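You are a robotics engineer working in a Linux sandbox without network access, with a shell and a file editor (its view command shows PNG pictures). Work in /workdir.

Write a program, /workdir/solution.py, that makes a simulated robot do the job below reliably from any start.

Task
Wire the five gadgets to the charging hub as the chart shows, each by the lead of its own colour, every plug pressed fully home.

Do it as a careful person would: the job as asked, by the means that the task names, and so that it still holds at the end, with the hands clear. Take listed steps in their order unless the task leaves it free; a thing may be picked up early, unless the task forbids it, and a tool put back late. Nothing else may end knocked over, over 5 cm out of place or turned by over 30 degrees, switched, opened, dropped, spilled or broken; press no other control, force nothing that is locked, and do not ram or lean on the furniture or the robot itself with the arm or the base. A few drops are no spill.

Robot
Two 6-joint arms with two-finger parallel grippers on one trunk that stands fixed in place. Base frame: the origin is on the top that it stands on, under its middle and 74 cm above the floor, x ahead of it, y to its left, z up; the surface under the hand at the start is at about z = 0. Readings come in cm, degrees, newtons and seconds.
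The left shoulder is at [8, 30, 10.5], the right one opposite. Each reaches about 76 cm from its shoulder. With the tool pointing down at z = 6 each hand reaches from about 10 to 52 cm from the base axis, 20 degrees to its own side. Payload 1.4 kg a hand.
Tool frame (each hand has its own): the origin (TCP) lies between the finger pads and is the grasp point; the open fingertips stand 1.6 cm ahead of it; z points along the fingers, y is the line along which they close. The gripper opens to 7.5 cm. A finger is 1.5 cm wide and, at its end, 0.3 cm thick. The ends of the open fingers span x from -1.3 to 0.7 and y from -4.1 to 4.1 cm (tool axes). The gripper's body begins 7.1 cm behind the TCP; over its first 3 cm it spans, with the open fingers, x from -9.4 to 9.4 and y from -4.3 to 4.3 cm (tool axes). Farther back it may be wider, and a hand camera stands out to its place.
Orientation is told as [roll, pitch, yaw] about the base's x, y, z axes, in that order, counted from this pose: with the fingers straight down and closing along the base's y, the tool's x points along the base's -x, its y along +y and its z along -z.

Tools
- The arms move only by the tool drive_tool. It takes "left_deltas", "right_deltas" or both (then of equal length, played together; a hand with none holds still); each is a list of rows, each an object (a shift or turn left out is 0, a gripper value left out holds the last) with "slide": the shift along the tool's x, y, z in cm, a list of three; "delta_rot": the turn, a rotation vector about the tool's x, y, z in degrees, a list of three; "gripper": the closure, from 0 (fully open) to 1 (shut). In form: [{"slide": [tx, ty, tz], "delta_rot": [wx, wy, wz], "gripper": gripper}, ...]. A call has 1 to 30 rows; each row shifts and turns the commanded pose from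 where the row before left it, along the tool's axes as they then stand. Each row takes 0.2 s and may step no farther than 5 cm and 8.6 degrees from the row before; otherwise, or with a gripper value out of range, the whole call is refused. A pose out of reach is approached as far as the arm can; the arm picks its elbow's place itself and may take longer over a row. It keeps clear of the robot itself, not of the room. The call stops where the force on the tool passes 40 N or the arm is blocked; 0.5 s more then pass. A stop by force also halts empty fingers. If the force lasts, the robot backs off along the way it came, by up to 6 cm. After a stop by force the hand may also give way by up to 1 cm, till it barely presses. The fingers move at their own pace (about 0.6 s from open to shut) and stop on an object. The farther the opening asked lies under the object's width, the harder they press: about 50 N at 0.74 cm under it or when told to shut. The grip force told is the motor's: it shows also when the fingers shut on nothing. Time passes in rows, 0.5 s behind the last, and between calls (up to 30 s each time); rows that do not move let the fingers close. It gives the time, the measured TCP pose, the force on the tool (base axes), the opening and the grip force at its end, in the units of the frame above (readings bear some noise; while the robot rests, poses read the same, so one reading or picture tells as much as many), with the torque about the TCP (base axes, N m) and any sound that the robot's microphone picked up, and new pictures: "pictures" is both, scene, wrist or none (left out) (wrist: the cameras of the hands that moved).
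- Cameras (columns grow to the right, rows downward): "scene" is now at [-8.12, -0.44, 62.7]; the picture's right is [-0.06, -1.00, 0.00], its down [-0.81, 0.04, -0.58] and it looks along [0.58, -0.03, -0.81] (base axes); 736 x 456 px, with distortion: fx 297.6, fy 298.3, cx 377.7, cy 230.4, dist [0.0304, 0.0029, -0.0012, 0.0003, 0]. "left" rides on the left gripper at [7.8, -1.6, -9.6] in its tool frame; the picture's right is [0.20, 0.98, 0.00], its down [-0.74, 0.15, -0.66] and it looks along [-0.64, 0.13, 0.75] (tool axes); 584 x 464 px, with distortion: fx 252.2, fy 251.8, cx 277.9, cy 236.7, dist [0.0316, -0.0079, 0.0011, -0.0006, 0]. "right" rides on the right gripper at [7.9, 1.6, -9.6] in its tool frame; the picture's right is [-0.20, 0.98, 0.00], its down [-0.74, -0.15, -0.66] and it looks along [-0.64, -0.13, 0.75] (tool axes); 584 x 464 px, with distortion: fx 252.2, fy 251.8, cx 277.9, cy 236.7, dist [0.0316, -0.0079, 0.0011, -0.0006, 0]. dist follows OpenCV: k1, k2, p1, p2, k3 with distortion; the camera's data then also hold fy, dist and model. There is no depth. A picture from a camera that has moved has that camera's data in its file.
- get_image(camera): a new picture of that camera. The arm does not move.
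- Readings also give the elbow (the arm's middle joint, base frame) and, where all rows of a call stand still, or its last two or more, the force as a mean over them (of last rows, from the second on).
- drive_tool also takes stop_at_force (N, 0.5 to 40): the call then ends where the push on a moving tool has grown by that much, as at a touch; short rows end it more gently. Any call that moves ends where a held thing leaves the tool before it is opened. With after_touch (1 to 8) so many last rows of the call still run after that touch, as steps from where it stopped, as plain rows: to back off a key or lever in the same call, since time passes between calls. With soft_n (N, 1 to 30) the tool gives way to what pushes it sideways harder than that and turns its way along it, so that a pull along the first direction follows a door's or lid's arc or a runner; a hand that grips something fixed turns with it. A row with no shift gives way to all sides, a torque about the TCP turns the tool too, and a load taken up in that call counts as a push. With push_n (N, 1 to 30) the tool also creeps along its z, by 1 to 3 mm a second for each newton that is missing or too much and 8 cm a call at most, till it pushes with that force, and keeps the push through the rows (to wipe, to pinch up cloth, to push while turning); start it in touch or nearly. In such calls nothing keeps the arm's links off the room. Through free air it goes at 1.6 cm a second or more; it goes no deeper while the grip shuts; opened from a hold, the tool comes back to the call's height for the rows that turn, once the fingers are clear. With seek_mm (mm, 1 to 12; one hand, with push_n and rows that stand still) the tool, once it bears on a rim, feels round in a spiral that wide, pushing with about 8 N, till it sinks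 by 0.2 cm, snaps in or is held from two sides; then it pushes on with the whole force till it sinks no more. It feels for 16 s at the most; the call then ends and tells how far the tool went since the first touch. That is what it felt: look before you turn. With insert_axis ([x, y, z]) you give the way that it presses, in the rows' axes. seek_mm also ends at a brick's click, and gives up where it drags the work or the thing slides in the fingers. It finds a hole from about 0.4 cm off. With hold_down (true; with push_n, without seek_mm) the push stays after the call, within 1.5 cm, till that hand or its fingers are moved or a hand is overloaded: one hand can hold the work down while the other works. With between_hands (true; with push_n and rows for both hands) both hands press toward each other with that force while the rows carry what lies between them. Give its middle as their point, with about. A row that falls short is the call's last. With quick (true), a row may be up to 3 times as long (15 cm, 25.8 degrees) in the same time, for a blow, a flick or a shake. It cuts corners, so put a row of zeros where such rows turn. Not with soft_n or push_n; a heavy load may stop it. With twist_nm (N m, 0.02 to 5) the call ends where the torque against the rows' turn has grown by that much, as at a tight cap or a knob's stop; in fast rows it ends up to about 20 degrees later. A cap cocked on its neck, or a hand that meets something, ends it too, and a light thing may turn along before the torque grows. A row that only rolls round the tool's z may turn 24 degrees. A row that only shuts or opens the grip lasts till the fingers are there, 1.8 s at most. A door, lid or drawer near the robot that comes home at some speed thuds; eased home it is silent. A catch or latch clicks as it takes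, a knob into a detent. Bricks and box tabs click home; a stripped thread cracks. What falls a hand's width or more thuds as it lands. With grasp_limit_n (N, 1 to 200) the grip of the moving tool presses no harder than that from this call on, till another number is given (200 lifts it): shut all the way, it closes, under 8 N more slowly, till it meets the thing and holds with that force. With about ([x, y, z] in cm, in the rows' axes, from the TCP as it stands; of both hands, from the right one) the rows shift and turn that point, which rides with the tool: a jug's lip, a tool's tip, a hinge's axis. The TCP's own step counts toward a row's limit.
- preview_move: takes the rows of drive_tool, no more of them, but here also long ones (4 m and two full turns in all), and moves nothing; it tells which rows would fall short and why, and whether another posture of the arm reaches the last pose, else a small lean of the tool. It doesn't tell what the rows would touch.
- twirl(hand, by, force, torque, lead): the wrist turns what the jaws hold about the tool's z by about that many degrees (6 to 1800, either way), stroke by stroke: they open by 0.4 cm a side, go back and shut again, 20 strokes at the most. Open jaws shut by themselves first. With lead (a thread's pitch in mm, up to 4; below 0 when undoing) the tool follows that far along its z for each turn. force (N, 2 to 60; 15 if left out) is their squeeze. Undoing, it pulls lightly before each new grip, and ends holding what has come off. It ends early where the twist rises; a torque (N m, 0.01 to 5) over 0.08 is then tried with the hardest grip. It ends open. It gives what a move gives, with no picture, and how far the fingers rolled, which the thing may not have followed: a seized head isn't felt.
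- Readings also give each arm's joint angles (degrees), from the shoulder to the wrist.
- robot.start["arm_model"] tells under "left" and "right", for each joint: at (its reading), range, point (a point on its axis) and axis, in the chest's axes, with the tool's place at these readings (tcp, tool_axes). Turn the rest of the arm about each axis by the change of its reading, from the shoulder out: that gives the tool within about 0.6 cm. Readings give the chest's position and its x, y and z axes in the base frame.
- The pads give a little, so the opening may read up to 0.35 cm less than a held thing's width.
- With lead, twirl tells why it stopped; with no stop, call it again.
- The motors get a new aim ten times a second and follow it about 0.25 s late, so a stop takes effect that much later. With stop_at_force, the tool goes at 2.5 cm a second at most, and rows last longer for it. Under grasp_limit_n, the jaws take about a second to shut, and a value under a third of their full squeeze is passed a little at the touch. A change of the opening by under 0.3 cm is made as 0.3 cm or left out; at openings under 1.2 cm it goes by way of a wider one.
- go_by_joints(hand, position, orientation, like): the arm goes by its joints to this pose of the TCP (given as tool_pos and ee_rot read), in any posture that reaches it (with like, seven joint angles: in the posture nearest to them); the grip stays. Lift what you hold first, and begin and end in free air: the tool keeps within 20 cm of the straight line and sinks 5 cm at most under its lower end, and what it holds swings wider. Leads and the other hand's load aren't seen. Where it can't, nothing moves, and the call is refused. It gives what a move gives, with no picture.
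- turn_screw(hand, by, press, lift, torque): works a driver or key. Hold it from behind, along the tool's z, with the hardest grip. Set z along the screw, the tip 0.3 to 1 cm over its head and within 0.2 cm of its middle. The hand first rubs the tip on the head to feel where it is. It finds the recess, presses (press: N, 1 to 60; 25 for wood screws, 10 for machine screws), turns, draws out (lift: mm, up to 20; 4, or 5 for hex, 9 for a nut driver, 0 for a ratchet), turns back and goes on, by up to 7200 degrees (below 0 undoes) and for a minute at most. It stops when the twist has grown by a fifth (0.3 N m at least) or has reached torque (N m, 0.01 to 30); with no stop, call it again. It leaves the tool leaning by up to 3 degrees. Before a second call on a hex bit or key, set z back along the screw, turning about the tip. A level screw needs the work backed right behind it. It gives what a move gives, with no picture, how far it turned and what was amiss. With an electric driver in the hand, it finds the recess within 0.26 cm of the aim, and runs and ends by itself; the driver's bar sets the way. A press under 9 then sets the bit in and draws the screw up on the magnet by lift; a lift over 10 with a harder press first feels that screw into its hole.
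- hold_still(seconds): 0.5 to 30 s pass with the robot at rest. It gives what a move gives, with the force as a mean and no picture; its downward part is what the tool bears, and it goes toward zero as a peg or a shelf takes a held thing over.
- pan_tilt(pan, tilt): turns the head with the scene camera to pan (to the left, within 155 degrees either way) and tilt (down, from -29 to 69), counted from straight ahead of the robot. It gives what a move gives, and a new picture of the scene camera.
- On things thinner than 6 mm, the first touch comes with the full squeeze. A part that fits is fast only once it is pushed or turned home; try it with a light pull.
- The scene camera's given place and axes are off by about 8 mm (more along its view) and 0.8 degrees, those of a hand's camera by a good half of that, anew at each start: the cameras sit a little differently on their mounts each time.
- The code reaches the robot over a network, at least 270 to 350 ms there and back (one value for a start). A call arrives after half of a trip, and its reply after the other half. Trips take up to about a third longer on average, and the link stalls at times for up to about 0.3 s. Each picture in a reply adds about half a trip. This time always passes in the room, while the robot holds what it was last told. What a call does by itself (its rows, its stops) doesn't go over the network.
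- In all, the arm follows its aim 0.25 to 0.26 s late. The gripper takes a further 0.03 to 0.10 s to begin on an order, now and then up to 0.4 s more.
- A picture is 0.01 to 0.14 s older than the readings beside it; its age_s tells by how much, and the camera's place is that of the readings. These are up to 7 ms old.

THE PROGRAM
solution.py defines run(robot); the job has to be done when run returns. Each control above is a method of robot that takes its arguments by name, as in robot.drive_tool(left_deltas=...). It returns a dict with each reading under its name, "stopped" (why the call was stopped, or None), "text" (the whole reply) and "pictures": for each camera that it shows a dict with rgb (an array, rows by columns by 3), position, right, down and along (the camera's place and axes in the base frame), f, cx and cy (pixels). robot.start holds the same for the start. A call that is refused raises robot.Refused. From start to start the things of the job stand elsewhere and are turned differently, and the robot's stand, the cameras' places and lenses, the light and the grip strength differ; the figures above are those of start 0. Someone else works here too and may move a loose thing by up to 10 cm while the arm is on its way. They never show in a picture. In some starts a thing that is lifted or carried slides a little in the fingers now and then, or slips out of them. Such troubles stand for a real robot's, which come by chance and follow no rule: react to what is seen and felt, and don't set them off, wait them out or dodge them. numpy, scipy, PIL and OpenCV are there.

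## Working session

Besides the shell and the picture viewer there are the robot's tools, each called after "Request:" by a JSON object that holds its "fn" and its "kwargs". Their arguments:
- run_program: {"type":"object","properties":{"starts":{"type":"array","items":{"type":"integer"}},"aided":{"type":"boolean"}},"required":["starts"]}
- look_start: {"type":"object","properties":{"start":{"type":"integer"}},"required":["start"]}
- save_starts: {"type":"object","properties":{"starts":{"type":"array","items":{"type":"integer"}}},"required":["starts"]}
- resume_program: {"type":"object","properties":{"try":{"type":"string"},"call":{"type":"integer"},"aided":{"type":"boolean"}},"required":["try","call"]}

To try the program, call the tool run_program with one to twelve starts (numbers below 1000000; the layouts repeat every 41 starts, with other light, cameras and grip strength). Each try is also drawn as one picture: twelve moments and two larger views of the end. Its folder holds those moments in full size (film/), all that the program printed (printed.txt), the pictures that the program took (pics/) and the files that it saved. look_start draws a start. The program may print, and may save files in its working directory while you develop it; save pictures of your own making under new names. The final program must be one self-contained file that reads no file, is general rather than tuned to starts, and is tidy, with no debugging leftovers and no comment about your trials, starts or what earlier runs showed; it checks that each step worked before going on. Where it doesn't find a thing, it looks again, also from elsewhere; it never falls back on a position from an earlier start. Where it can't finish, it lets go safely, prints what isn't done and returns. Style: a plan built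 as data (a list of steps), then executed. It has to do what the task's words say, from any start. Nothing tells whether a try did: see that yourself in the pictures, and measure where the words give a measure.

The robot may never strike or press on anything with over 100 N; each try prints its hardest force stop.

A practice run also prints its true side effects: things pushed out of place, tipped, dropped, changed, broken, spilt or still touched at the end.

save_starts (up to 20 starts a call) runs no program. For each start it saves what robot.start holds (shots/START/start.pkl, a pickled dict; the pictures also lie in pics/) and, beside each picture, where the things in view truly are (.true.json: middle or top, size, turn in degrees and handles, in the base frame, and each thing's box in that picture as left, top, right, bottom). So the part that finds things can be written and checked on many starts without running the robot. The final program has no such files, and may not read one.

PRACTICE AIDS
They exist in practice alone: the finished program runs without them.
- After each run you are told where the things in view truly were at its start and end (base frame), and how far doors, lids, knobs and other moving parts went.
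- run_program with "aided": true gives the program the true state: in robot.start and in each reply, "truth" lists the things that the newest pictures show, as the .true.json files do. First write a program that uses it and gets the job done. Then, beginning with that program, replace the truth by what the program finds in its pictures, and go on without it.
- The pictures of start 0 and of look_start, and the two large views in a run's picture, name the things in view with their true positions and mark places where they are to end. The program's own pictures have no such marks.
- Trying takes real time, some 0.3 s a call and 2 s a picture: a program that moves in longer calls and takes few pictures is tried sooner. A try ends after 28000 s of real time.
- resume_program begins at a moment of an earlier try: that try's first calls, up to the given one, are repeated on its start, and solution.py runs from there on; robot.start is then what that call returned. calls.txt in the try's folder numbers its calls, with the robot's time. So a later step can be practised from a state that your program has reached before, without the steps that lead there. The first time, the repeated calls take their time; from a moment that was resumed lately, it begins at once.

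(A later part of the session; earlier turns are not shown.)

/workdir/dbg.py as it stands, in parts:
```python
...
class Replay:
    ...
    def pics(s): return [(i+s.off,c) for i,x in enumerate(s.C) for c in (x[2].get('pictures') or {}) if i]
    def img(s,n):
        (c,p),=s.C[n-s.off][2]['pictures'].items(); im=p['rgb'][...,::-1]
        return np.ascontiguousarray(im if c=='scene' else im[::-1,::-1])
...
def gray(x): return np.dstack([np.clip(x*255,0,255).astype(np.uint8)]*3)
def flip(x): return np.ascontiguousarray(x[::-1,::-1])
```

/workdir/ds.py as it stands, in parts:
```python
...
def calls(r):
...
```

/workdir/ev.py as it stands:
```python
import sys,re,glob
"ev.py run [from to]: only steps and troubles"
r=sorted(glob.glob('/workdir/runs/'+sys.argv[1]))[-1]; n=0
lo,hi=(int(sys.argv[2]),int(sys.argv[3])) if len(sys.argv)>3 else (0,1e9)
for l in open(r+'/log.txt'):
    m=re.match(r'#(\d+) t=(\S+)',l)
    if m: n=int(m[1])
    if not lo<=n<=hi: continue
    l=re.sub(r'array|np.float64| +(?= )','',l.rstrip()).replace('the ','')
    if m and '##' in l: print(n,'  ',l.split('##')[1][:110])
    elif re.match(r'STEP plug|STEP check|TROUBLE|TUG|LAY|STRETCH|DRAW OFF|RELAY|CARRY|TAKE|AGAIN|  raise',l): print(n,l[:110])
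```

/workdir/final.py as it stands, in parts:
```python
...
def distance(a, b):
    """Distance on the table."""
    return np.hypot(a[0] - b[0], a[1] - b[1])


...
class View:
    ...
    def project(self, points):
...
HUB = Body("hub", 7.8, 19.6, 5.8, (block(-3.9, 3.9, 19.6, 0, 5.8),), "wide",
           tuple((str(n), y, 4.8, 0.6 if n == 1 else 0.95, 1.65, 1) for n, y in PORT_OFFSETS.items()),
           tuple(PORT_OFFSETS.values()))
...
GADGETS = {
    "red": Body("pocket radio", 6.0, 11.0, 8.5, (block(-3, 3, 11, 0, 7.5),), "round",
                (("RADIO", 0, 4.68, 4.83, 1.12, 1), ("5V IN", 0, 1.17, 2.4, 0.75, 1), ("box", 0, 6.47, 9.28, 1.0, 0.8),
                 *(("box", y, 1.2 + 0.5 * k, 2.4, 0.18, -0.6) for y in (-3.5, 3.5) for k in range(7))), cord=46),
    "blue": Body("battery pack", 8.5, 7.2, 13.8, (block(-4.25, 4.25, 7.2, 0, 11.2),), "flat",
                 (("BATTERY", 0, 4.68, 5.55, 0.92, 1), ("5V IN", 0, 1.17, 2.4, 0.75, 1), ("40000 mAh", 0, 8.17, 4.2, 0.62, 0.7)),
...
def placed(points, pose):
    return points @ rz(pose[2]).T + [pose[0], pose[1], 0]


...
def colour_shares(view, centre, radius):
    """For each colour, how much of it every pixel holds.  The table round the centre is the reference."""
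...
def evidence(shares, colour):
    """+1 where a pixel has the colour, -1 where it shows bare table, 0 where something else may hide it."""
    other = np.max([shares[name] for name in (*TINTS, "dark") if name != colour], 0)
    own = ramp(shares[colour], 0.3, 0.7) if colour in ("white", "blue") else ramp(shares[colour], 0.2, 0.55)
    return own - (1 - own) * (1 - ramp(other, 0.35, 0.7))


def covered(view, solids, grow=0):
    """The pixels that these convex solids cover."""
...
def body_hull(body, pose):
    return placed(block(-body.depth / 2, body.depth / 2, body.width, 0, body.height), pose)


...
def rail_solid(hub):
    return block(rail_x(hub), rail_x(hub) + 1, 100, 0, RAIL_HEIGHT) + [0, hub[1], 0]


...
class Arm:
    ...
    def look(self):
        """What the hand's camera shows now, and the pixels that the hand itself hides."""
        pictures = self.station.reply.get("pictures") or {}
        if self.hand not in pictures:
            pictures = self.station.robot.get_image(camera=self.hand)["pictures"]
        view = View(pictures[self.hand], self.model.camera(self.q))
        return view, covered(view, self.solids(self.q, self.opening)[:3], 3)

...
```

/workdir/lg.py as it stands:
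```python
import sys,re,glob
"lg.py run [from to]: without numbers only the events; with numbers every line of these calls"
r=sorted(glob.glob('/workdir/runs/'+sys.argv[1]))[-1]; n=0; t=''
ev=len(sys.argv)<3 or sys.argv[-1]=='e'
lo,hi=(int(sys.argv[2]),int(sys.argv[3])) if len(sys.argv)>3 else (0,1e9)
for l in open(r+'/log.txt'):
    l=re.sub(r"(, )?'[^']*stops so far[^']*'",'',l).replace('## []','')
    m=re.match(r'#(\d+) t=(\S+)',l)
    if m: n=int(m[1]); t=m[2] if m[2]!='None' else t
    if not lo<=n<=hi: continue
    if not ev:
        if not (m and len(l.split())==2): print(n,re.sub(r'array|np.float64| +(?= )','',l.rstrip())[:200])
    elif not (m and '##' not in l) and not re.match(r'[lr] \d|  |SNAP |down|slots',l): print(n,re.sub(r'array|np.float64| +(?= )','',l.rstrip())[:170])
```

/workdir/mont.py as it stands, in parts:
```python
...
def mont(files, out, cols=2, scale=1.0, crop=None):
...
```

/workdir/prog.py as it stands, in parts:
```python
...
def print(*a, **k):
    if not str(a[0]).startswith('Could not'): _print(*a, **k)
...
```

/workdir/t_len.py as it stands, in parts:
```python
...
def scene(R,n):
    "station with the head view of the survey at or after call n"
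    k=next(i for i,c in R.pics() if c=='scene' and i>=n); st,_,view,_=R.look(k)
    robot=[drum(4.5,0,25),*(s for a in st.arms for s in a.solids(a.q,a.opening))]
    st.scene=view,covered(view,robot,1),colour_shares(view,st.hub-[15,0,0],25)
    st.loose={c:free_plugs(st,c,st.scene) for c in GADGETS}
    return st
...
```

View /workdir/v/a.png

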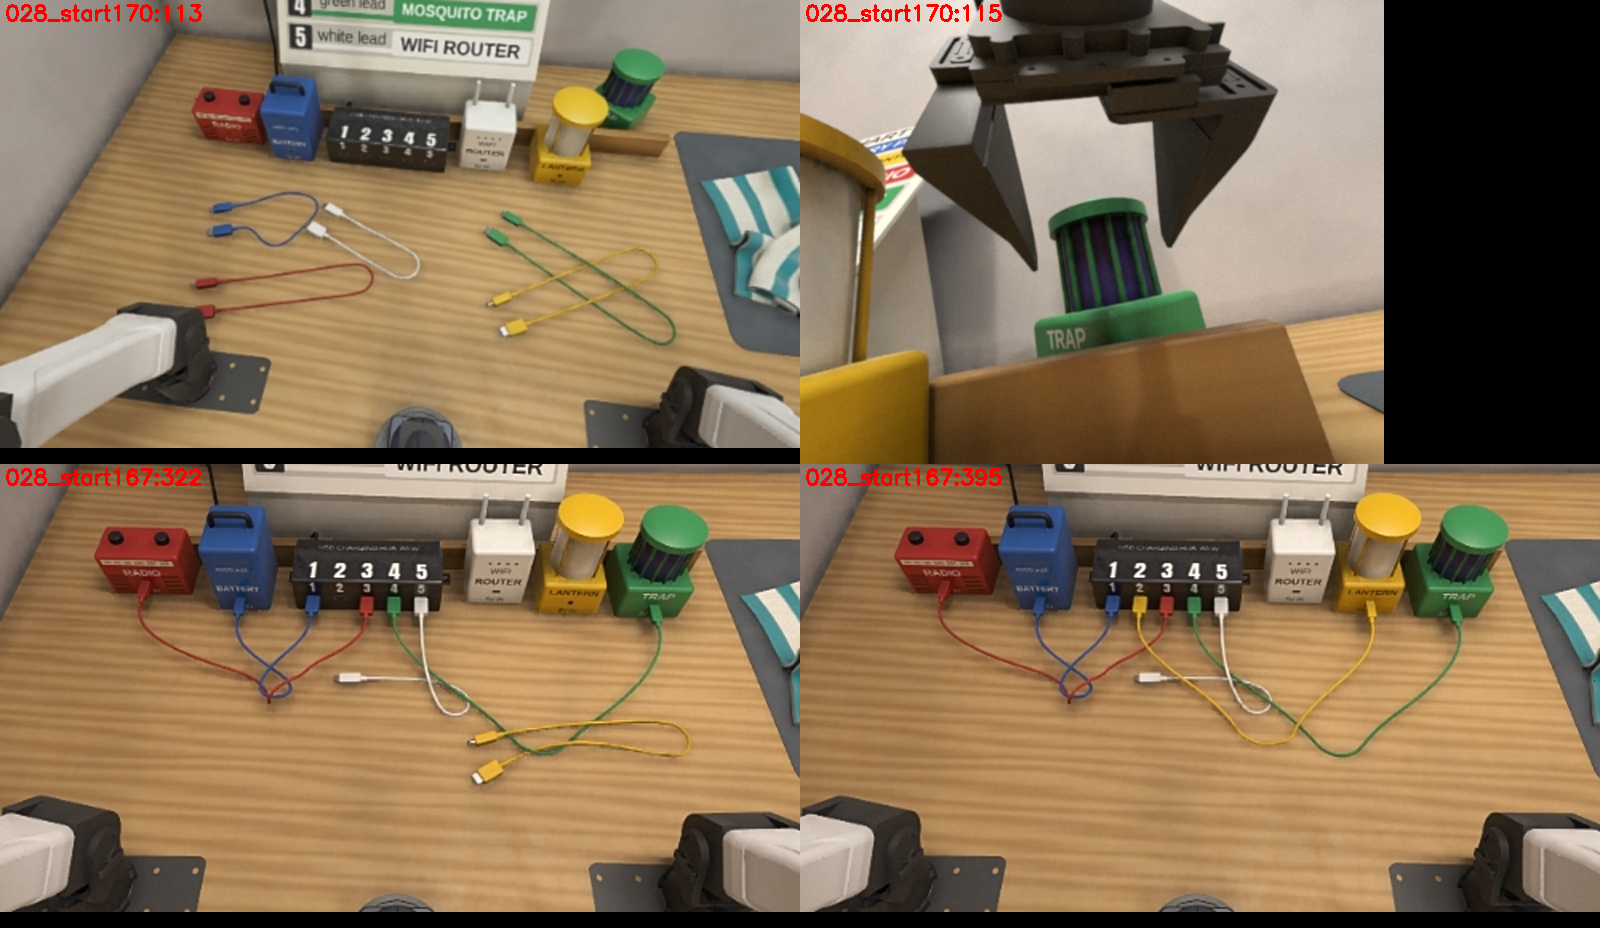

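```bash
cd /workdir && cat parts/p3_things.py | sed -n 1,230p
```

```text
# ---------------------------------------------------------------- the things and how they look

def block(x0, x1, width, z0, z1):
    return np.array(list(itertools.product((x0, x1), (-width / 2, width / 2), (z0, z1))), float)


def drum(radius, z0, z1):
    return np.array([radius * along(a) + z * UP for a in range(0, 360, 30) for z in (z0, z1)])


def top_of(solid):
    return np.maximum(solid, [-np.inf, -np.inf, solid[:, 2].max() - 0.5])


@dataclass(frozen=True)
class Face:
    """A printed side of a thing.  Its marks are (text, y, height on the side, width, height, ink)."""
    origin: tuple
    up: tuple
    width: float
    marks: tuple  # ink is above 0 if lighter than the ground, below 0 if darker


@dataclass(frozen=True)
class Body:
    """A thing with sockets.  Its x runs from the face, through its middle, to its back."""
    name: str
    depth: float
    width: float
    height: float
    solids: tuple  # the parts that have its colour
    socket: str
    lettering: tuple
    socket_ys: tuple = (0.0,)
    cord: int = 0  # the length of its lead between the plugs

    @property
    def face(self):
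        sockets = tuple((text, y, SOCKET_HEIGHT, *look) for y in self.socket_ys for text, *look in SOCKET_MARKS[self.socket])
        return Face((-self.depth / 2, 0, 0), (0, 0, 1), self.width, self.lettering + sockets)


@dataclass(frozen=True)
class PlugShape:
    """A plug.  Its x runs toward the metal tip and is 0 at the front of the handle."""
    width: float
    height: float
    length: float
    tip: float
    tip_width: float


SOCKET_HEIGHT = 2.8
RAIL_HEIGHT = 4.0
HUB_TAB = 1.9  # how far the tabs that hold the hub stand out from its sides
PORT_OFFSETS = {1: 7.2, 2: 3.6, 3: 0.0, 4: -3.6, 5: -7.2}
SOCKET_MARKS = {"wide": (("box", 1.5, 0.75, 0.5), ("box", 1.32, 0.57, 0.0)),
                "flat": (("box", 1.1, 0.5, 0.4), ("box", 0.88, 0.32, -0.7)),
                "round": (("dot", 0.8, 0.8, 0.4), ("dot", 0.58, 0.58, -0.7))}
PLUGS = {"wide": PlugShape(1.8, 1.0, 2.7, 0.9, 1.2),
         "flat": PlugShape(1.4, 0.9, 2.7, 0.7, 0.8),
         "round": PlugShape(1.2, 1.1, 2.7, 1.0, 0.55)}
HUB = Body("hub", 7.8, 19.6, 5.8, (block(-3.9, 3.9, 19.6, 0, 5.8),), "wide",
           tuple((str(n), y, 4.8, 0.6 if n == 1 else 0.95, 1.65, 1) for n, y in PORT_OFFSETS.items()),
           tuple(PORT_OFFSETS.values()))
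HUB_TOP = Face((0, 0, HUB.height), (1, 0, 0), HUB.width,
               (("USB CHARGING HUB  60 W", 0, 2.4, 13.7, 0.8, 0.8),
                *((str(n), y, -1.7, 1.0 if n == 1 else 1.5, 2.8, 1) for n, y in PORT_OFFSETS.items())))
GADGETS = {
    "red": Body("pocket radio", 6.0, 11.0, 8.5, (block(-3, 3, 11, 0, 7.5),), "round",
                (("RADIO", 0, 4.68, 4.83, 1.12, 1), ("5V IN", 0, 1.17, 2.4, 0.75, 1), ("box", 0, 6.47, 9.28, 1.0, 0.8),
                 *(("box", y, 1.2 + 0.5 * k, 2.4, 0.18, -0.6) for y in (-3.5, 3.5) for k in range(7))), cord=46),
    "blue": Body("battery pack", 8.5, 7.2, 13.8, (block(-4.25, 4.25, 7.2, 0, 11.2),), "flat",
                 (("BATTERY", 0, 4.68, 5.55, 0.92, 1), ("5V IN", 0, 1.17, 2.4, 0.75, 1), ("40000 mAh", 0, 8.17, 4.2, 0.62, 0.7)),
                 cord=32),
    "white": Body("wifi router", 6.5, 8.0, 14.5, (block(-3.25, 3.25, 8, 0, 9.7),), "flat",
                  (("ROUTER", 0, 4.67, 6.08, 1.08, -1), ("5V IN", 0, 1.17, 2.4, 0.75, -0.7), ("WIFI", 0, 6.67, 2.62, 0.92, -0.7),
                   *(("dot", y, 8.02, 0.43, 0.43, -0.8) for y in (1.53, 0.42, -0.71, -1.83))), cord=32),
    "yellow": Body("emergency lantern", 8.2, 8.2, 15.0, (block(-4.1, 4.1, 8.2, 0, 5.8), drum(3.9, 13.2, 14.4)), "round",
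                   (("LANTERN", 0, 4.66, 6.25, 0.92, -1), ("5V IN", 0, 1.17, 2.4, 0.75, -0.7)), cord=48),
    "green": Body("mosquito trap", 8.8, 8.8, 13.5, (block(-4.4, 4.4, 8.8, 0, 5.8), drum(3.9, 11.7, 12.9)), "flat",
                  (("TRAP", 0, 4.67, 4.35, 1.15, 1), ("5V IN", 0, 1.17, 2.4, 0.75, 1)), cord=52)}

WOOD = np.array([0.8, 0.56])  # the table's green and blue as shares of its red
# Colours as multiples of the table's own colour, which cancels the light and the camera's cast.
TINTS = {"red": (0.8, 0.33, 0.44), "blue": (0.28, 0.55, 1.35), "green": (0.45, 1.05, 0.97),
         "yellow": (1.3, 1.3, 0.55), "white": (1.2, 1.42, 1.92)}
# The share of its colour that a thin cord keeps in a head view.
CORD_LEVELS = {"red": 0.25, "blue": 0.35, "green": 0.25, "yellow": 0.45, "white": 0.6}


def placed(points, pose):
    return points @ rz(pose[2]).T + [pose[0], pose[1], 0]


def ramp(value, low, high):
    return np.clip((value - low) / (high - low), 0, 1)


def tint_share(relative, tint):
    """How much of a tint there is in these pixels; both are given as multiples of the ground's colour."""
    light = relative.mean(-1)
    chroma = (relative - light[..., None]) / (light[..., None] + 0.03)
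    direction = np.array(tint, np.float32) / np.float32(np.mean(tint)) - 1
    size = np.linalg.norm(direction)
    toward = chroma @ (direction / size)
    aside = np.sqrt(np.maximum((chroma ** 2).sum(-1) - toward ** 2, 0))
    return ramp(toward - 1.7 * np.maximum(aside - 0.04, 0), 0, size) * ramp(light, 0.12, 0.25)


def shares_against(relative):
    light = relative.mean(2)
    shares = {colour: tint_share(relative, tint) for colour, tint in TINTS.items()}
    strong = np.max([shares[colour] for colour in TINTS if colour != "white"], 0)
    shares["grey"] = shares["white"] * (1 - ramp(shares["blue"], 0.5, 0.75))
    shares["white"] = shares["grey"] * ramp(relative[..., 0], 0.45, 0.75)
    shares["bright white"] = shares["grey"] * ramp(relative[..., 0], 0.85, 1.05)
    brown = np.maximum(relative[..., 0] - relative[..., 2], 0) / (light + 0.03)
    shares["dark"] = (1 - ramp(light + brown, 0.5, 0.65)) * (1 - ramp(strong, 0.4, 0.7))
    return {name: share.astype(np.float32) for name, share in shares.items()}


def colour_shares(view, centre, radius):
    """For each colour, how much of it every pixel holds.  The table round the centre is the reference."""
    steps = np.linspace(-radius, radius, 70)
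    grid = plane_grid(np.array([centre[0], centre[1], 0]), along(0), along(90), steps, steps)
    table = view.sample(grid)[view.shows(grid, 2)].astype(np.float32)
    table = table[(abs(table[:, 1:] - table[:, :1] * WOOD) < table[:, :1] * [0.12, 0.17]).all(1) & (table[:, 0] > 55)]
    if len(table) < 20:
        raise Trouble("the table is not in the picture")
    relative = view.rgb / np.median(table, axis=0)
    smooth = cv2.blur(relative, (3, 3))
    bare = (np.ptp(smooth, axis=2) < 0.16 * smooth.mean(2)) & (smooth.mean(2) > 0.45)
    bare = cv2.erode(bare.astype(np.float32), np.ones((5, 5)))
    nearby = (cv2.GaussianBlur(relative * bare[..., None], (0, 0), 14) + 0.05) / (
        cv2.GaussianBlur(bare, (0, 0), 14)[..., None] + 0.05)
    shares = shares_against(relative / nearby)
    blurred = shares_against(cv2.GaussianBlur(relative / nearby, (0, 0), 0.8))
    return shares | {colour + " cord": cv2.morphologyEx(np.minimum(blurred[colour] / level, 1), cv2.MORPH_CLOSE, np.ones((3, 3)))
                     for colour, level in CORD_LEVELS.items()}


def evidence(shares, colour):
    """+1 where a pixel has the colour, -1 where it shows bare table, 0 where something else may hide it."""
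    other = np.max([shares[name] for name in (*TINTS, "dark") if name != colour], 0)
    own = ramp(shares[colour], 0.3, 0.7) if colour in ("white", "blue") else ramp(shares[colour], 0.2, 0.55)
    return own - (1 - own) * (1 - ramp(other, 0.35, 0.7))


def covered(view, solids, grow=0):
    """The pixels that these convex solids cover."""
    mask = np.zeros(view.rgb.shape[:2], np.uint8)
    for solid in solids:
        pixels = view.project(solid)
        pixels = pixels[pixels[:, 0] > -999]
        if len(pixels) > 2:
            cv2.fillConvexPoly(mask, cv2.convexHull(np.round(pixels).astype(np.int32)), 1)
    return cv2.dilate(mask, np.ones((2 * grow + 1,) * 2, np.uint8)) > 0


class Outline:
    """Sums a map over the outline of a convex solid, smoothly in the solid's place."""

    STEPS = (np.arange(24) + 0.5) / 24

    def __init__(self, view, values):
        self.view = view
        self.rows = np.cumsum(values, 1, dtype=np.float32) - values / 2
        self.rows[[0, -1]] = 0

    def total(self, solid):
        corners = cv2.convexHull(self.view.project(solid).astype(np.float32))[:, 0]
        edges = np.roll(corners, -1, 0) - corners
        points = (corners[:, None] + edges[:, None] * self.STEPS[:, None]).astype(np.float32)
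        sums = cv2.remap(self.rows, points, None, cv2.INTER_LINEAR, borderMode=cv2.BORDER_REPLICATE)
        return float(sums.mean(1) @ edges[:, 1])


def best_fit(score, start, steps, rounds=120):
    start = np.array(start, float)
    result = minimize(lambda x: -score(x), start, method="Nelder-Mead",
                      options={"initial_simplex": np.vstack([start, start + np.diag(steps)]), "maxfev": rounds})
    return result.x, -result.fun


def fit_outlines(parts, pose, steps):
    """The pose on the table at which the parts, each (Outline, solid), cover most of their colours."""
    return best_fit(lambda p: sum(outline.total(placed(solid, p)) for outline, solid in parts), pose, steps)


def area(view, solid):
    return cv2.contourArea(cv2.convexHull(view.project(solid).astype(np.float32)))


def find_body(view, values, body, x_range, y_range):
    """The pose of the hub or a gadget in a head view, or None."""
    xs, ys = np.arange(*x_range), np.arange(*y_range)
    inner = np.vstack([solid.mean(0) + (solid - solid.mean(0)) * k for solid in body.solids for k in (0.4, 0.8)])
    score = np.mean([view.sample(plane_grid(point, along(0), along(90), xs, ys), values) for point in inner], 0)
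    row, column = np.unravel_index(score.argmax(), score.shape)
    outline = Outline(view, values)
    parts = [(outline, solid) for solid in body.solids]
    if body is HUB:
        place, total = best_fit(lambda p: outline.total(placed(body.solids[0], (*p, 0))), (xs[column], ys[row]), (1, 1))
        pose = np.r_[place, 0.0]
    else:
        pose, total = max((fit_outlines(parts, (xs[column], ys[row], h), (1, 1, 8)) for h in (-25, 0, 25)),
                          key=lambda fit: fit[1])
        if abs(body.depth - body.width) < 0.5:
            pose[2] = (pose[2] + 45) % 90 - 45
    share = total / sum(area(view, placed(solid, pose)) for solid in body.solids)
    return pose if share > (0.25 if body is HUB else 0.1) else None


def plug_solids(shape):
    """Handle, metal tip and cord sleeve of a plug that lies on the table."""
    middle = shape.height / 2
    return (block(-shape.length, 0, shape.width - 0.1, 0.08, shape.height - 0.03),
            block(0.15, shape.tip, shape.tip_width, middle - 0.2, middle + 0.2),
            block(-shape.length - 0.7, -shape.length - 0.15, 0.45, middle - 0.2, middle + 0.2))


def plug_kernel(cell):
    """Answers to a plug's handle in a map from above: filled, and bare on either side."""
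    steps = np.arange(-round(3 / cell), round(3 / cell) + 1) * cell
    x, y = np.meshgrid(abs(steps), abs(steps))
    handle = (x < 1.3) & (y < 0.6)
    beside = (x < 2.2) & (y > 1.3) & (y < 1.9)
    return handle / handle.sum() - 0.8 * beside / beside.sum()
```

```bash
cd /workdir && cat t_len.py | head -40; cat dbg.py | head -70; python3 lg.py 028_start167 281 300 | cut -c1-220 | grep -v "gadget \(red\|blue\|green\|yellow\)" | grep -v "plugs \(red\|blue\|green\|yellow\)"
```

```text
from dbg import *
import sys,prog
prog.note=lambda *a:None
def scene(R,n):
    "station with the head view of the survey at or after call n"
    k=next(i for i,c in R.pics() if c=='scene' and i>=n); st,_,view,_=R.look(k)
    robot=[drum(4.5,0,25),*(s for a in st.arms for s in a.solids(a.q,a.opening))]
    st.scene=view,covered(view,robot,1),colour_shares(view,st.hub-[15,0,0],25)
    st.loose={c:free_plugs(st,c,st.scene) for c in GADGETS}
    return st
if __name__=='__main__':
  for r in sorted(glob.glob('runs/022_*')):
    R=Replay(r[5:]); st=scene(R,R.snaps[1]+1); s=r[9:]
    for c in GADGETS:
        L=st.loose[c]; s+=f' | {c[0]}'
        for e,p in L.items():
            t=lead_from(st,c,e); o=L.get(other_end(e))
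            if o is not None:
                d=np.hypot(*(t[:,:2]-(o-3.2*along(o[2]))[:2]).T); k=d[8:].argmin()+8 if len(d)>8 else 0
                s+=f' {k}/{len(t)}({d[k]:.1f})'
            else: s+=f' -/{len(t)}'
    print(s)
from prog import *; from ds import *; from mont import mont
import glob,os
np.set_printoptions(precision=2,suppress=True,linewidth=200)
class Replay:
    "station at a given call of a recorded run"
    def __init__(s,run):
        s.run=sorted(glob.glob('/workdir/runs/'+run))[-1]; s.C=calls(s.run)
        s.snaps=sorted(int(re.findall(r'state(\d+)',f)[0]) for f in glob.glob(s.run+'/state*.pkl'))
        first=[int(m[1]) for l in open(s.run+'/log.txt') if (m:=re.match(r'#(\d+) ',l))][0]; s.off=first-1
    def reply(s,n):
        r={}
        for c in s.C[:n-s.off+1]: r.update(c[2]); r['pictures']=c[2].get('pictures')
        return r
    def at(s,n):
        class R: start=s.reply(n); Refused=Exception
        k=max(x for x in s.snaps if x<=n); return resumed(R,f'{s.run}/state{k}.pkl')
    def pics(s): return [(i+s.off,c) for i,x in enumerate(s.C) for c in (x[2].get('pictures') or {}) if i]
    def img(s,n):
        (c,p),=s.C[n-s.off][2]['pictures'].items(); im=p['rgb'][...,::-1]
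        return np.ascontiguousarray(im if c=='scene' else im[::-1,::-1])
    def look(s,n):
        st=s.at(n); (c,p),=st.reply['pictures'].items()
        if c=='scene': return st,None,View(p,st.head.camera(p)),None
        arm=st.arms[c=='right']; return (st,arm,*arm.look())
def gray(x): return np.dstack([np.clip(x*255,0,255).astype(np.uint8)]*3)
def flip(x): return np.ascontiguousarray(x[::-1,::-1])
281 r 7 [36.98 0.74 11.13] [ 0.1 -0.1 -1.4 0.9 0.3 0.4] [ 0.3 -0.7 -1.9] 2.99
281 STEP plug the white lead into the wifi router
282 r 10 [ 32.81 -30.01 29.82] [-0.9 -0.6 -0.1 0.3 -0.8 -0.6] [ 1. 1.1 -1.4] 2.99
283 #283 t=745.4 go_by_joints
284 r 10 [ 27.24 -30.54 60.38] [ 3.1 0.3 -1.6 0.4 2.9 -1.5] [-0.8 1.3 -0.4] 2.99
284 SNAP 284
285 #285 t=749.5 pan_tilt scene
285  gadget white [ 48.25 -13.05 -0.55] 0.73 [ 0.78 -0.12 5.98]
285  plugs white [([4.6, 57.8, 119.3], 1.0, 2.44), ([28.7, 12.5, 76.3], 1.0, 2.06)]
285 STATE white [28.72 12.46 76.28] True 0.1 False True [ 4.65 57.76 119.29]
285 TAKE white gadget [28.72 12.46 76.28] right
286 r 10 [ 32.45 -30.23 30.71] [-0.3 0.6 0.6 0.3 -0.5 -0.2] [-0.3 0.4 0.8] 2.99
287 #287 t=760.4 right
287 r 14 [28.15 10.15 8.06] [ 0. 0.5 0. 0.4 -0.5 -0.7] [-0.4 0.8 1.1] 2.99
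287 close look [28.72 12.46 76.28] [([-0.54, 0.56, 14.78], 1.0, 2.06), ([4.11, -0.68, -0.29], 1.0, 1.64)]
288 r 5 [28.25 10.2 3.38] [-0.2 0.7 0.1 -0.2 -0.5 -0.2] [-0.8 -0.3 0.3] 2.99
289 r 1 [28.12 10.16 3.3 ] [-0.1 0.6 -0.3 0.7 -0.2 0. ] [-1.6 -2.2 -1.2] 2.99
290 r 3 [28.5 10.56 2. ] [-0.2 0.9 1. -0.2 -0.6 -0.4] [-0.7 -0.6 2. ] 2.99
290 down [0.36 0.43 0.34] [-0.7 -0.6 2. ]
291 r 1 [28.46 10.55 1.89] [-0.2 0.8 0.9 -0.1 -0.5 -0.3] [0.9 0.3 1.9] 1.67
291 width 1.67 1.4
291  raise this is the white plug for the hub
291 TROUBLE this is the white plug for the hub
292 r 2 [28.52 10.56 2. ] [-0.1 0.2 -0.3 0.1 -0.2 -0.1] [-1.6 -2.4 -1.1] 1.67
293 r 1 [28.52 10.56 2. ] [-0.1 0.2 -0.3 0.1 -0.2 -0.1] [-2.1 -2.1 -0.3] 3.28
294 r 4 [28.58 10.51 8.73] [ 0.1 -0.8 -0.8 0.5 -0. -0.1] [-1.7 -2.5 -1.3] 3.28
294 STEP plug the white lead into the wifi router
295 r 13 [ 32.88 -29.67 29.73] [-1.3 -0.8 -0.1 0.3 -0.2 -0.4] [-1.7 0.8 -2.9] 3.28
296 #296 t=774.9 go_by_joints
297 r 10 [ 27.1 -30.25 60.34] [-3.1 0.2 -1. -0.4 -2.8 1.3] [ 0.4 -0.6 0.7] 3.28
297 SNAP 297
298 #298 t=779.0 pan_tilt scene
298  gadget white [ 48.26 -13.03 -0.14] 0.73 [ 0.78 -0.08 5.65]
298  plugs white [([4.7, 57.8, 119.1], 1.0, 2.44), ([28.7, 12.6, 83.3], 1.0, 2.07)]
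298 STATE white [ 4.66 57.76 119.11] False 1.0 True True [28.67 12.56 83.34]
298  raise no hand can get at the white plug for the gadget
298 TROUBLE no hand can get at the white plug for the gadget
298 STEP plug the white lead into the wifi router
298 SNAP 298
299 #299 t=784.6 pan_tilt scene
299  gadget white [ 48.26 -13.04 -0.36] 0.73 [ 0.81 -0.21 6.3 ]
299  plugs white [([4.7, 57.8, 119.2], 1.0, 2.44), ([28.7, 12.6, 83.3], 1.0, 2.08)]
299 STATE white [ 4.65 57.76 119.25] False 1.0 True True [28.68 12.55 83.33]
299  raise no hand can get at the white plug for the gadget
299 TROUBLE no hand can get at the white plug for the gadget
299 STEP plug the white lead into the wifi router
299 SNAP 299
300 #300 t=790.5 pan_tilt scene
300  gadget white [ 48.26 -13.05 -0.54] 0.73 [ 0.78 -0.19 6.03]
300  plugs white [([4.7, 57.8, 119.2], 1.0, 2.44), ([28.7, 12.6, 83.6], 1.0, 2.08)]
300 STATE white [ 4.65 57.76 119.2 ] False 1.0 True True [28.68 12.56 83.64]
300  raise no hand can get at the white plug for the gadget
300 TROUBLE no hand can get at the white plug for the gadget
300 STEP plug the white lead into port 5
300 SNAP 300
```

```bash
cd /workdir && sed -n 230,361p parts/p3_things.py; cat > t_a.py <<'E'
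from t_len import *
R=Replay('028_start167'); st=scene(R,298)
view,hidden,shares=st.scene
im=np.ascontiguousarray(view.rgb[...,::-1]).copy()
p=view.project(np.array([[4.6,57.8,0.5]]))[0]; print(p, st.wall, st.hub)
cv2.circle(im,(int(p[0]),int(p[1])),14,(0,0,255),1)
h=im.copy(); h[hidden]//=2
mont([im,h,gray(shares['white'])],'v/a.png',2,1.1)
E
python3 t_a.py
```

```text
    return handle / handle.sum() - 0.8 * beside / beside.sum()


@dataclass
class Sighting:
    """A plug as one picture shows it."""
    pose: np.ndarray
    quality: float  # about 1 for a clear plug with a lead behind it
    breadth: float  # the width of its handle

    @property
    def middle(self):
        return self.pose[:2] - 1.35 * along(self.pose[2])[:2]


def lead_behind(view, cord, middle, heading):
    """How plainly a lead runs back from a handle with this middle and heading."""
    steps = np.arange(0.6, 2.9, 0.25)
    lines = np.array([[middle - 1.9 * along(heading) - step * along(heading + bend) + rise * step * UP for step in steps]
                      for bend in range(-30, 31, 6) for rise in (-0.1, 0.2)])
    return np.sort(view.sample(lines, cord), 1)[:, :6].mean(1).max()


def fit_plug(view, shares, colour, shape, hidden, middle, heading):
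    """Fits a plug to the handle that shows at this place, trying both ways along this heading."""
    own, cord = (np.where(hidden, np.float32(0), shares[name]) for name in (colour, colour + " cord"))
    inside = plane_grid(middle, along(heading), along(heading + 90), np.linspace(-1, 1, 9), np.linspace(-0.4, 0.4, 5))
    level = max(np.median(view.sample(inside, own)), 0.3)
    coloured = Outline(view, np.where(hidden, -0.3, 2 * np.minimum(own / level, 1) - 1))
    metal = Outline(view, shares["grey"] - 0.4 - (own if colour != "white" else 0))
    handle, tip, sleeve = plug_solids(shape)
    leads = {way: lead_behind(view, cord, middle, way) for way in (heading, heading + 180)}
    fits = []
    for way in (way for way in leads if leads[way] > max(leads.values()) - 0.45):
        pose, total = fit_outlines([(coloured, handle), (metal, tip)], (*(middle + 1.35 * along(way))[:2], way), (0.3, 0.3, 8))
        size, centre = area(view, placed(handle, pose)), placed(np.array([-1.35, 0, 0.5]), pose)
        lead = lead_behind(view, cord, centre, pose[2])
        fits.append(((total + coloured.total(placed(sleeve, pose))) / size + 0.35 * lead, total / size, lead, pose, centre))
    _, filled, lead, pose, centre = max(fits, key=lambda fit: fit[0])
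    section = view.sample(plane_grid(centre, along(pose[2]), along(pose[2] + 90),
                                     np.linspace(-0.8, 0.8, 9), np.arange(-1.6, 1.65, 0.1)), own / level)
    quality = min(filled / 0.6, 1) * (0.5 + 0.5 * min(lead / 0.5, 1))
    if colour == "blue":  # a white plug in the shade is bluish
        quality *= ramp(level, 0.4, 0.6)
    sighting = Sighting(np.array([*pose[:2], wrap(pose[2])]), quality, 0.1 * np.median(section.sum(0)) * level ** 0.5)
    sighting.debug = level, np.median(view.sample(inside, shares["white"])), [round(float(f[0]), 2) for f in fits]  #DEV
    return sighting


def find_plugs(view, shares, colour, shape, hidden, x_range, y_range, cell, count):
    """The likeliest plugs of one colour that lie on the table, best first."""
    xs, ys = np.arange(*x_range, cell), np.arange(*y_range, cell)
    above = view.sample(plane_grid(0.6 * UP, along(0), along(90), xs, ys),
                        shares["bright white" if colour == "white" else colour] * ~hidden)
    kernel = plug_kernel(cell).astype(np.float32)
    centre = (len(kernel) - 1) / 2
    headings = np.arange(0, 180, 15)
    scores = np.array([cv2.filter2D(above, -1, cv2.warpAffine(
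        kernel, cv2.getRotationMatrix2D((centre, centre), -float(h), 1), kernel.shape)) for h in headings])
    best = scores.max(0)
    found = []
    for _ in range(count):
        row, column = np.unravel_index(best.argmax(), best.shape)
        strength = best[row, column]
        if strength < 0.2:
            break
        cv2.circle(best, (int(column), int(row)), int(1.5 / cell), 0, -1)
        sighting = fit_plug(view, shares, colour, shape, hidden, np.array([xs[column], ys[row], 0.5]),
                            headings[scores[:, row, column].argmax()])
        sighting.quality *= min(strength / 0.4, 1)
        if all(distance(sighting.middle, other.middle) > 1.1 for other in found):
            found.append(sighting)
    return sorted(found, key=lambda sighting: -sighting.quality)


def find_wall(view, shares, hub):
    """The y at which the table ends on the left, or at which the view does."""
    ys = np.arange(hub[1] + 25, hub[1] + 70, 0.5)
    grid = plane_grid(np.zeros(3), along(90), along(0), ys, np.arange(15.0, 70))
    bare = (view.sample(grid, np.max([shares[name] for name in (*TINTS, "grey", "dark")], 0), outside=1) < 0.3).mean(0)
    return ys[bare > 0.2].max() if (bare > 0.2).any() else ys[0]


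def read_chart(view, shares, hub):
    """The port of each colour: the chart has one row a port, each with a bar in the lead's colour."""
    grid = plane_grid(np.array([hub[0] + HUB.depth, hub[1], 0]), along(90), ry(30) @ UP,
                      np.arange(45, -45, -0.25), np.arange(55, 3, -0.25))
    bars = {colour: cv2.blur(view.sample(grid, np.maximum(evidence(shares, colour), 0)), (90, 15))[:-28]
            for colour in TINTS if colour != "white"}
    column = np.prod([bar.max(0) + 0.05 for bar in bars.values()], 0).argmax()
    order = sorted(bars, key=lambda colour: bars[colour][:, column].argmax())
    rows = np.array([bars[colour][:, column].argmax() for colour in order])
    gaps = np.diff(rows)
    if min(bar[:, column].max() for bar in bars.values()) < 0.15 or gaps.min() < 12:
        return None
    if gaps.max() > 1.5 * gaps.min():
        order.insert(gaps.argmax() + 1, "white")
    else:  # the white row is the first or the last: it is where one more number tag stands
        grey = cv2.GaussianBlur(view.sample(grid).mean(2).astype(np.float32), (0, 0), 2)

        def tag_strip(row):
            return cv2.getRectSubPix(grey, (60, 21), (column - 105.0, float(row)))

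        usual = np.mean([tag_strip(row) for row in rows], 0)
        above, below = (cv2.matchTemplate(tag_strip(row), usual, cv2.TM_CCOEFF_NORMED).item()
                        for row in (rows[0] - gaps.mean(), rows[-1] + gaps.mean()))
        order.insert(0 if above > below else 4, "white")
    return {colour: port for port, colour in enumerate(order, 1)}


def body_hull(body, pose):
    return placed(block(-body.depth / 2, body.depth / 2, body.width, 0, body.height), pose)


def rail_x(hub):
    return hub[0] + HUB.depth / 2 + 0.25


def rail_solid(hub):
    return block(rail_x(hub), rail_x(hub) + 1, 100, 0, RAIL_HEIGHT) + [0, hub[1], 0]


def find_gadget(view, shares, colour, hub):
    values = evidence(shares, colour)
    values[covered(view, [rail_solid(hub)]) & (values < 0)] = 0
    rows, columns = np.mgrid[:values.shape[0], :values.shape[1]]
    floor = view.on_level(np.c_[columns.ravel(), rows.ravel()], 0).reshape(*values.shape, 3)
    if colour == "white":  # the chart's stand and the walls are white as well
        values[(floor[..., 0] > rail_x(hub) + 4) | (abs(floor[..., 1] - hub[1]) > 46)] = 0
    return find_body(view, values, GADGETS[colour], (hub[0] - 24, hub[0] + (5 if colour == "white" else 22)),
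                     (hub[1] - 56, hub[1] + 48))

[  6.   375.37] 55.525583934479144 [47.37  4.53  0.  ]
```

View /workdir/v/a.png

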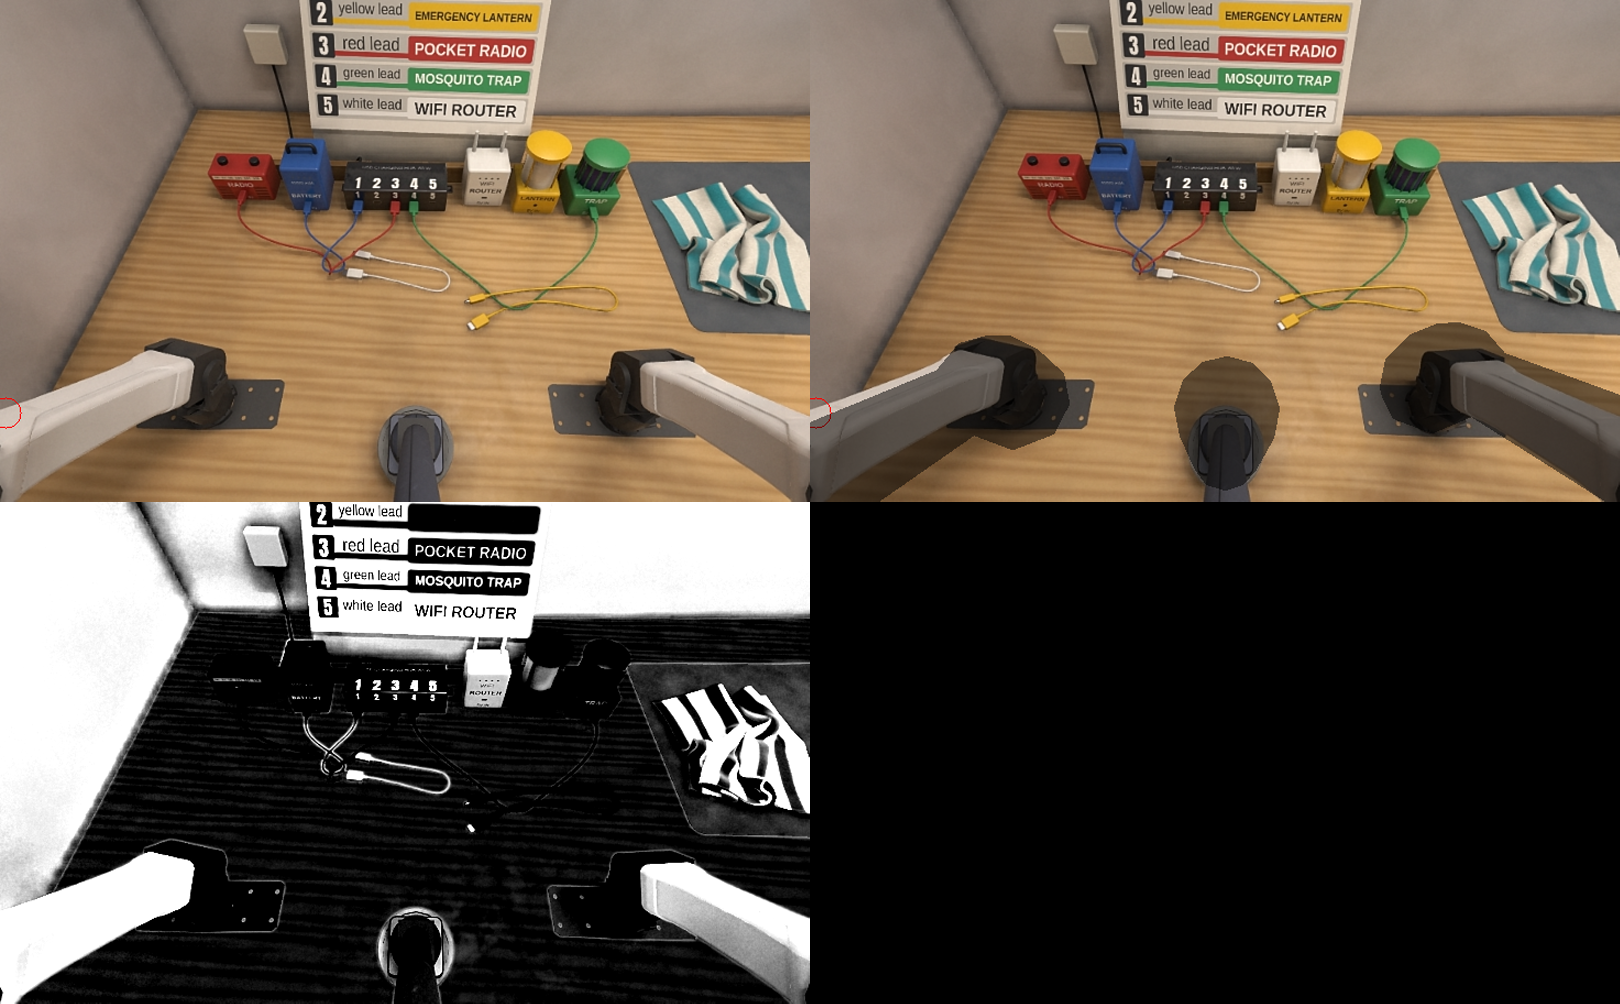

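```bash
cd /workdir && cat > t_a.py <<'E'
from t_len import *
R=Replay('028_start170'); st0=scene(R,112)
st,arm,view,hidden=R.look(115)
colour='green'; pose=np.array([59.38,-29.72,-30.31])
others = [(HUB, st.hub), *((GADGETS[name], place) for name, place in st.gadgets.items())]
nearer = [body_hull(body, place) for body, place in others if distance(place, view.position) < distance(pose, view.position) - 3]
hidden = hidden | covered(view, nearer + [rail_solid(st.hub)])
sh=colour_shares(view, pose, 20)
values = evidence(sh, colour) * ~hidden
im=np.ascontiguousarray(view.rgb[...,::-1]).copy(); h=im.copy(); h[hidden]//=2
m=covered(view,[placed(s,pose) for s in GADGETS[colour].solids]); g=gray(values/2+.5); g[m&~cv2.erode(m.astype(np.uint8),np.ones((3,3))).astype(bool)]=(0,0,255)
mont([flip(h),flip(g),flip(gray(sh['green']))],'v/a.png',3,.9)
E
python3 t_a.py
```

```text
(no output)
```

View /workdir/v/a.png

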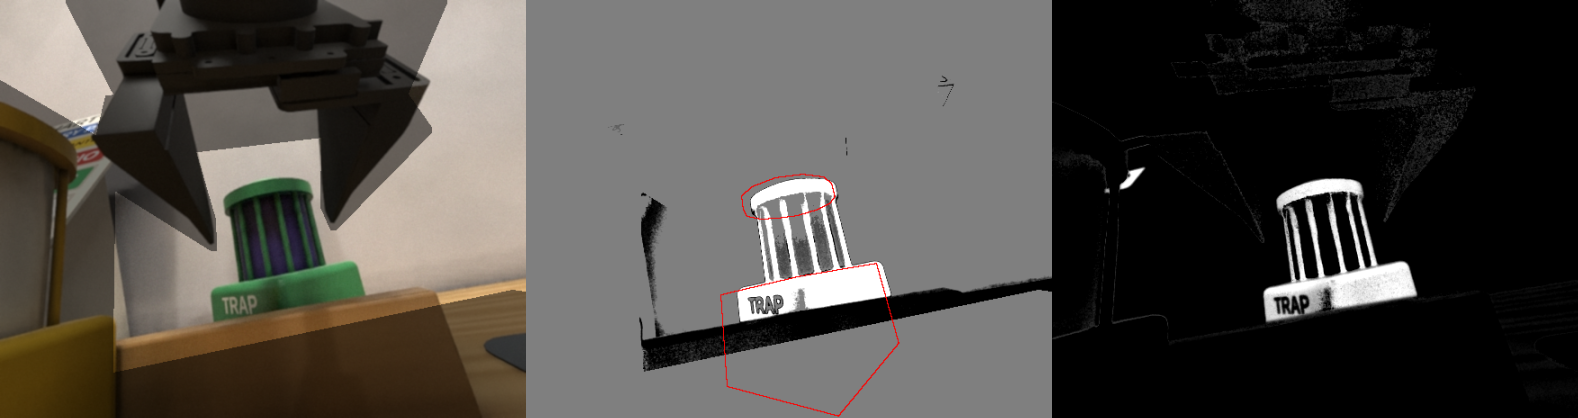

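```bash
cd /workdir && python3 ev.py 028_start180 0 800 | grep -v "STEP" | cut -c1-150 | head -75
```

```text
41 DRAW OFF green hub [ 30.61 -23.45 95.67] [ 37.74 -47.93 446.67] [ 35.34 -26.16 455.67] [ 27.25 -12.16 85. ] ri
90 CARRY blue [41.19 10.13 13.96] [46.15 10.64 0. ] left [ 0.91 0. -0.42]
115 TUG green gadget [ -6.98 -57.82 585.84] [ 19.58 -30.36 594.84] [13.16 4.79 0. ] right [-0.34 0. -0.94]
129 LAY green gadget [ 26.45 -33.74 107.7 ] right 0 {'gadget': ([ 37.35, -39.45, 30. ]), 'hub': ([ 35.15, -35.64, 
145 LAY green gadget [ 11.33 -49.46 432.77] right 0 {'gadget': ([ 37.35, -39.46, 30. ]), 'hub': ([ 35.15, -35.65, 
160 TUG green gadget [ 30.64 -35.11 804.48] [ 30.38 -40.29 813.48] [ 1.74 -9.85 0. ] right [ 0. 0. -1.]
167 TROUBLE fingers have not closed on green cord alone
174 LAY green gadget [ 13.15 -53.37 502.71] right 0 {'gadget': ([ 37.35, -41.97, 30. ]), 'hub': ([ 35.15, -38.16, 
191 LAY green gadget [ 11.79 -53.44 465.16] right 0 {'gadget': ([ 37.35, -39.49, 30. ]), 'hub': ([ 35.15, -35.68, 
207 TUG green gadget [ 14.24 -80.63 624.38] [ 14.63 -69.46 633.38] [1.74 9.85 0. ] right [ 0. 0. -1.]
214 TROUBLE fingers have not closed on green cord alone
221 LAY green gadget [ 11.71 -50.82 457.79] right 0 {'gadget': ([ 37.35, -41.96, 30. ]), 'hub': ([ 35.15, -38.15, 
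236 LAY green gadget [ 12.15 -54.49 477.12] right 0 {'gadget': ([ 37.81, -34.1 , 45. ]), 'hub': ([ 34.7 , -30.99, 
251 TUG green gadget [ 41.3 -71.81 681.49] [ 18.28 -53.89 699.49] [-10.72 9. 0. ] right [ 0. 0. -1.]
266 TAKE green gadget [ 34.54 -36.31 18.77] right
283     ['heard: snap']
290 TUG green hub [ 14.94 -54.7 649.69] [ 12.97 -49.9 658.69] [10.72 9. 0. ] right [ 0. 0. -1.]
303 TUG green hub [ 60.46 -19.91 379.6 ] [ 34.36 -30.35 379.6 ] [-10.72 -9. 0. ] right [ 0.34 0. -0.94]
318 TUG green hub [ 23.85 -50.44 770.59] [ 17.51 -54.96 716.59] [-1.74 9.85 0. ] right [ 0. 0. -1.]
331 TUG green hub [ 22.66 -44.98 774.19] [ 18.75 -49.74 747.19] [ 1.04 -5.91 0. ] right [ 0. 0. -1.]
345 TAKE green hub [ 30.11 -37.24 42.07] right
360     ['heard: snap']
367 LAY white gadget [ 26.78 -21.16 44.79] right 0 {'gadget': ([29.93, -9.24, 35.24]), 'hub': ([27.57, -5.66, 32.7
382 TAKE white gadget [ 29.9 -10.66 24.02] right
399     ['heard: snap']
406 TAKE white hub [ 29.73 -6.34 122.23] right
422     ['heard: snap']
429 LAY blue gadget [ 30.6 -0.03 178.3 ] left 0 {'gadget': ([37.34, 23.71, 27.59]), 'hub': ([35.17, 27.56, 30.43])
447 TAKE blue gadget [38.13 21.73 28.18] left
463     ['heard: snap']
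470 TAKE blue hub [35.01 27.9 47.29] left
489     ['heard: snap']
496 LAY red gadget [ 7.87 8.45 121.72] right 42 {'gadget': ([37.35, 27.63, 30. ]), 'hub': ([35.15, 31.44, 30. ])} 
511 TROUBLE no hand can get at red plug for gadget
512 TROUBLE no hand can get at red plug for gadget
513 TROUBLE no hand can get at red plug for gadget
514 TROUBLE no hand can get at red plug for gadget
515 RELAY yellow gadget [ 16.49 -14.32 89.36] [ 32.25 -26.32 0. ] right [-1.4 -0.25 1.69] [ 0. 0.16 -0.99]
531 TAKE yellow gadget [ 31.98 -24.99 19.22] right
539 TROUBLE emergency lantern is no longer where it was
546 TAKE yellow gadget [ 35.64 -32.61 12.34] right
562     ['heard: snap']
569 RELAY yellow hub [ 12.11 -14.57 86.99] [23.25 -8.57 30. ] left [-0.05 -0. 1.66] [-0.67 0. -0.74]
585 TAKE yellow hub [22.95 -7.9 71.01] right
604     ['heard: snap']
611 TAKE red hub [ 30.89 -16.39 -89.75] left
613 TROUBLE red plug lies otherwise than it seemed
619 TAKE red hub [ 31.49 -16.03 -15.22] right
626 TROUBLE fingers have not closed on red plug alone
633 LAY red hub [ 41.24 0.43 -22.94] right 42 {'hub': ([23.75, -5.66, 0. ]), 'gadget': ([ 23.75, -10.06, 0. ])} 16
647 TROUBLE right arm has no free way
649 TROUBLE right arm has no free way
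651 TROUBLE right arm has no free way
653 TROUBLE right arm has no free way
654 TROUBLE right arm has no free way
655 TROUBLE right arm has no free way
656 DRAW OFF red hub [ 29.18 -15.59 -113.28] [ 44.3 -5.3 -86.28] [ 31.17 -11.55 -194.28] [ 27.25 -25.55 -85. ] lef
656 TROUBLE right arm has no free way
657 DRAW OFF red hub [ 29.18 -15.59 -113.28] [ 44.3 -5.3 -86.28] [ 31.17 -11.55 -194.28] [ 27.25 -25.55 -85. ] lef
657 TROUBLE right arm has no free way
658 DRAW OFF red hub [ 29.18 -15.59 -113.28] [ 44.3 -5.3 -86.28] [ 31.17 -11.55 -194.28] [ 27.25 -25.55 -85. ] lef
658 TROUBLE right arm has no free way
659 DRAW OFF red hub [ 29.18 -15.59 -113.28] [ 44.3 -5.3 -86.28] [ 31.17 -11.55 -194.28] [ 27.25 -25.55 -85. ] lef
659 TROUBLE right arm has no free way
660 TROUBLE right arm has no free way
661 TROUBLE right arm has no free way
662 TROUBLE right arm has no free way
663 TROUBLE right arm has no free way
664 TROUBLE right arm has no free way
665 TROUBLE right arm has no free way
666 TROUBLE right arm has no free way
667 TROUBLE right arm has no free way
668 TROUBLE right arm has no free way
669 TROUBLE right arm has no free way
670 TROUBLE right arm has no free way
```

```bash
cd /workdir && cat > hf.py <<'E'
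"hf.py cols scale run calls...: whole head pictures (lower part)"
from dbg import *
import sys
R=Replay(sys.argv[3]); ims=[]
for n in sys.argv[4:]:
    n=next((i for i,c in R.pics() if c=='scene' and i>=int(n)),[i for i,c in R.pics() if c=='scene'][-1]); im=R.img(n)[90:440].copy()
    cv2.putText(im,str(n),(5,20),0,.7,(0,0,255),2); ims.append(im)
mont(ims,'v/a.png',int(sys.argv[1]),float(sys.argv[2]))
E
python3 hf.py 2 1.1 028_start180 40 58 114 128 144 159 495 510
```

```text
(no output)
```

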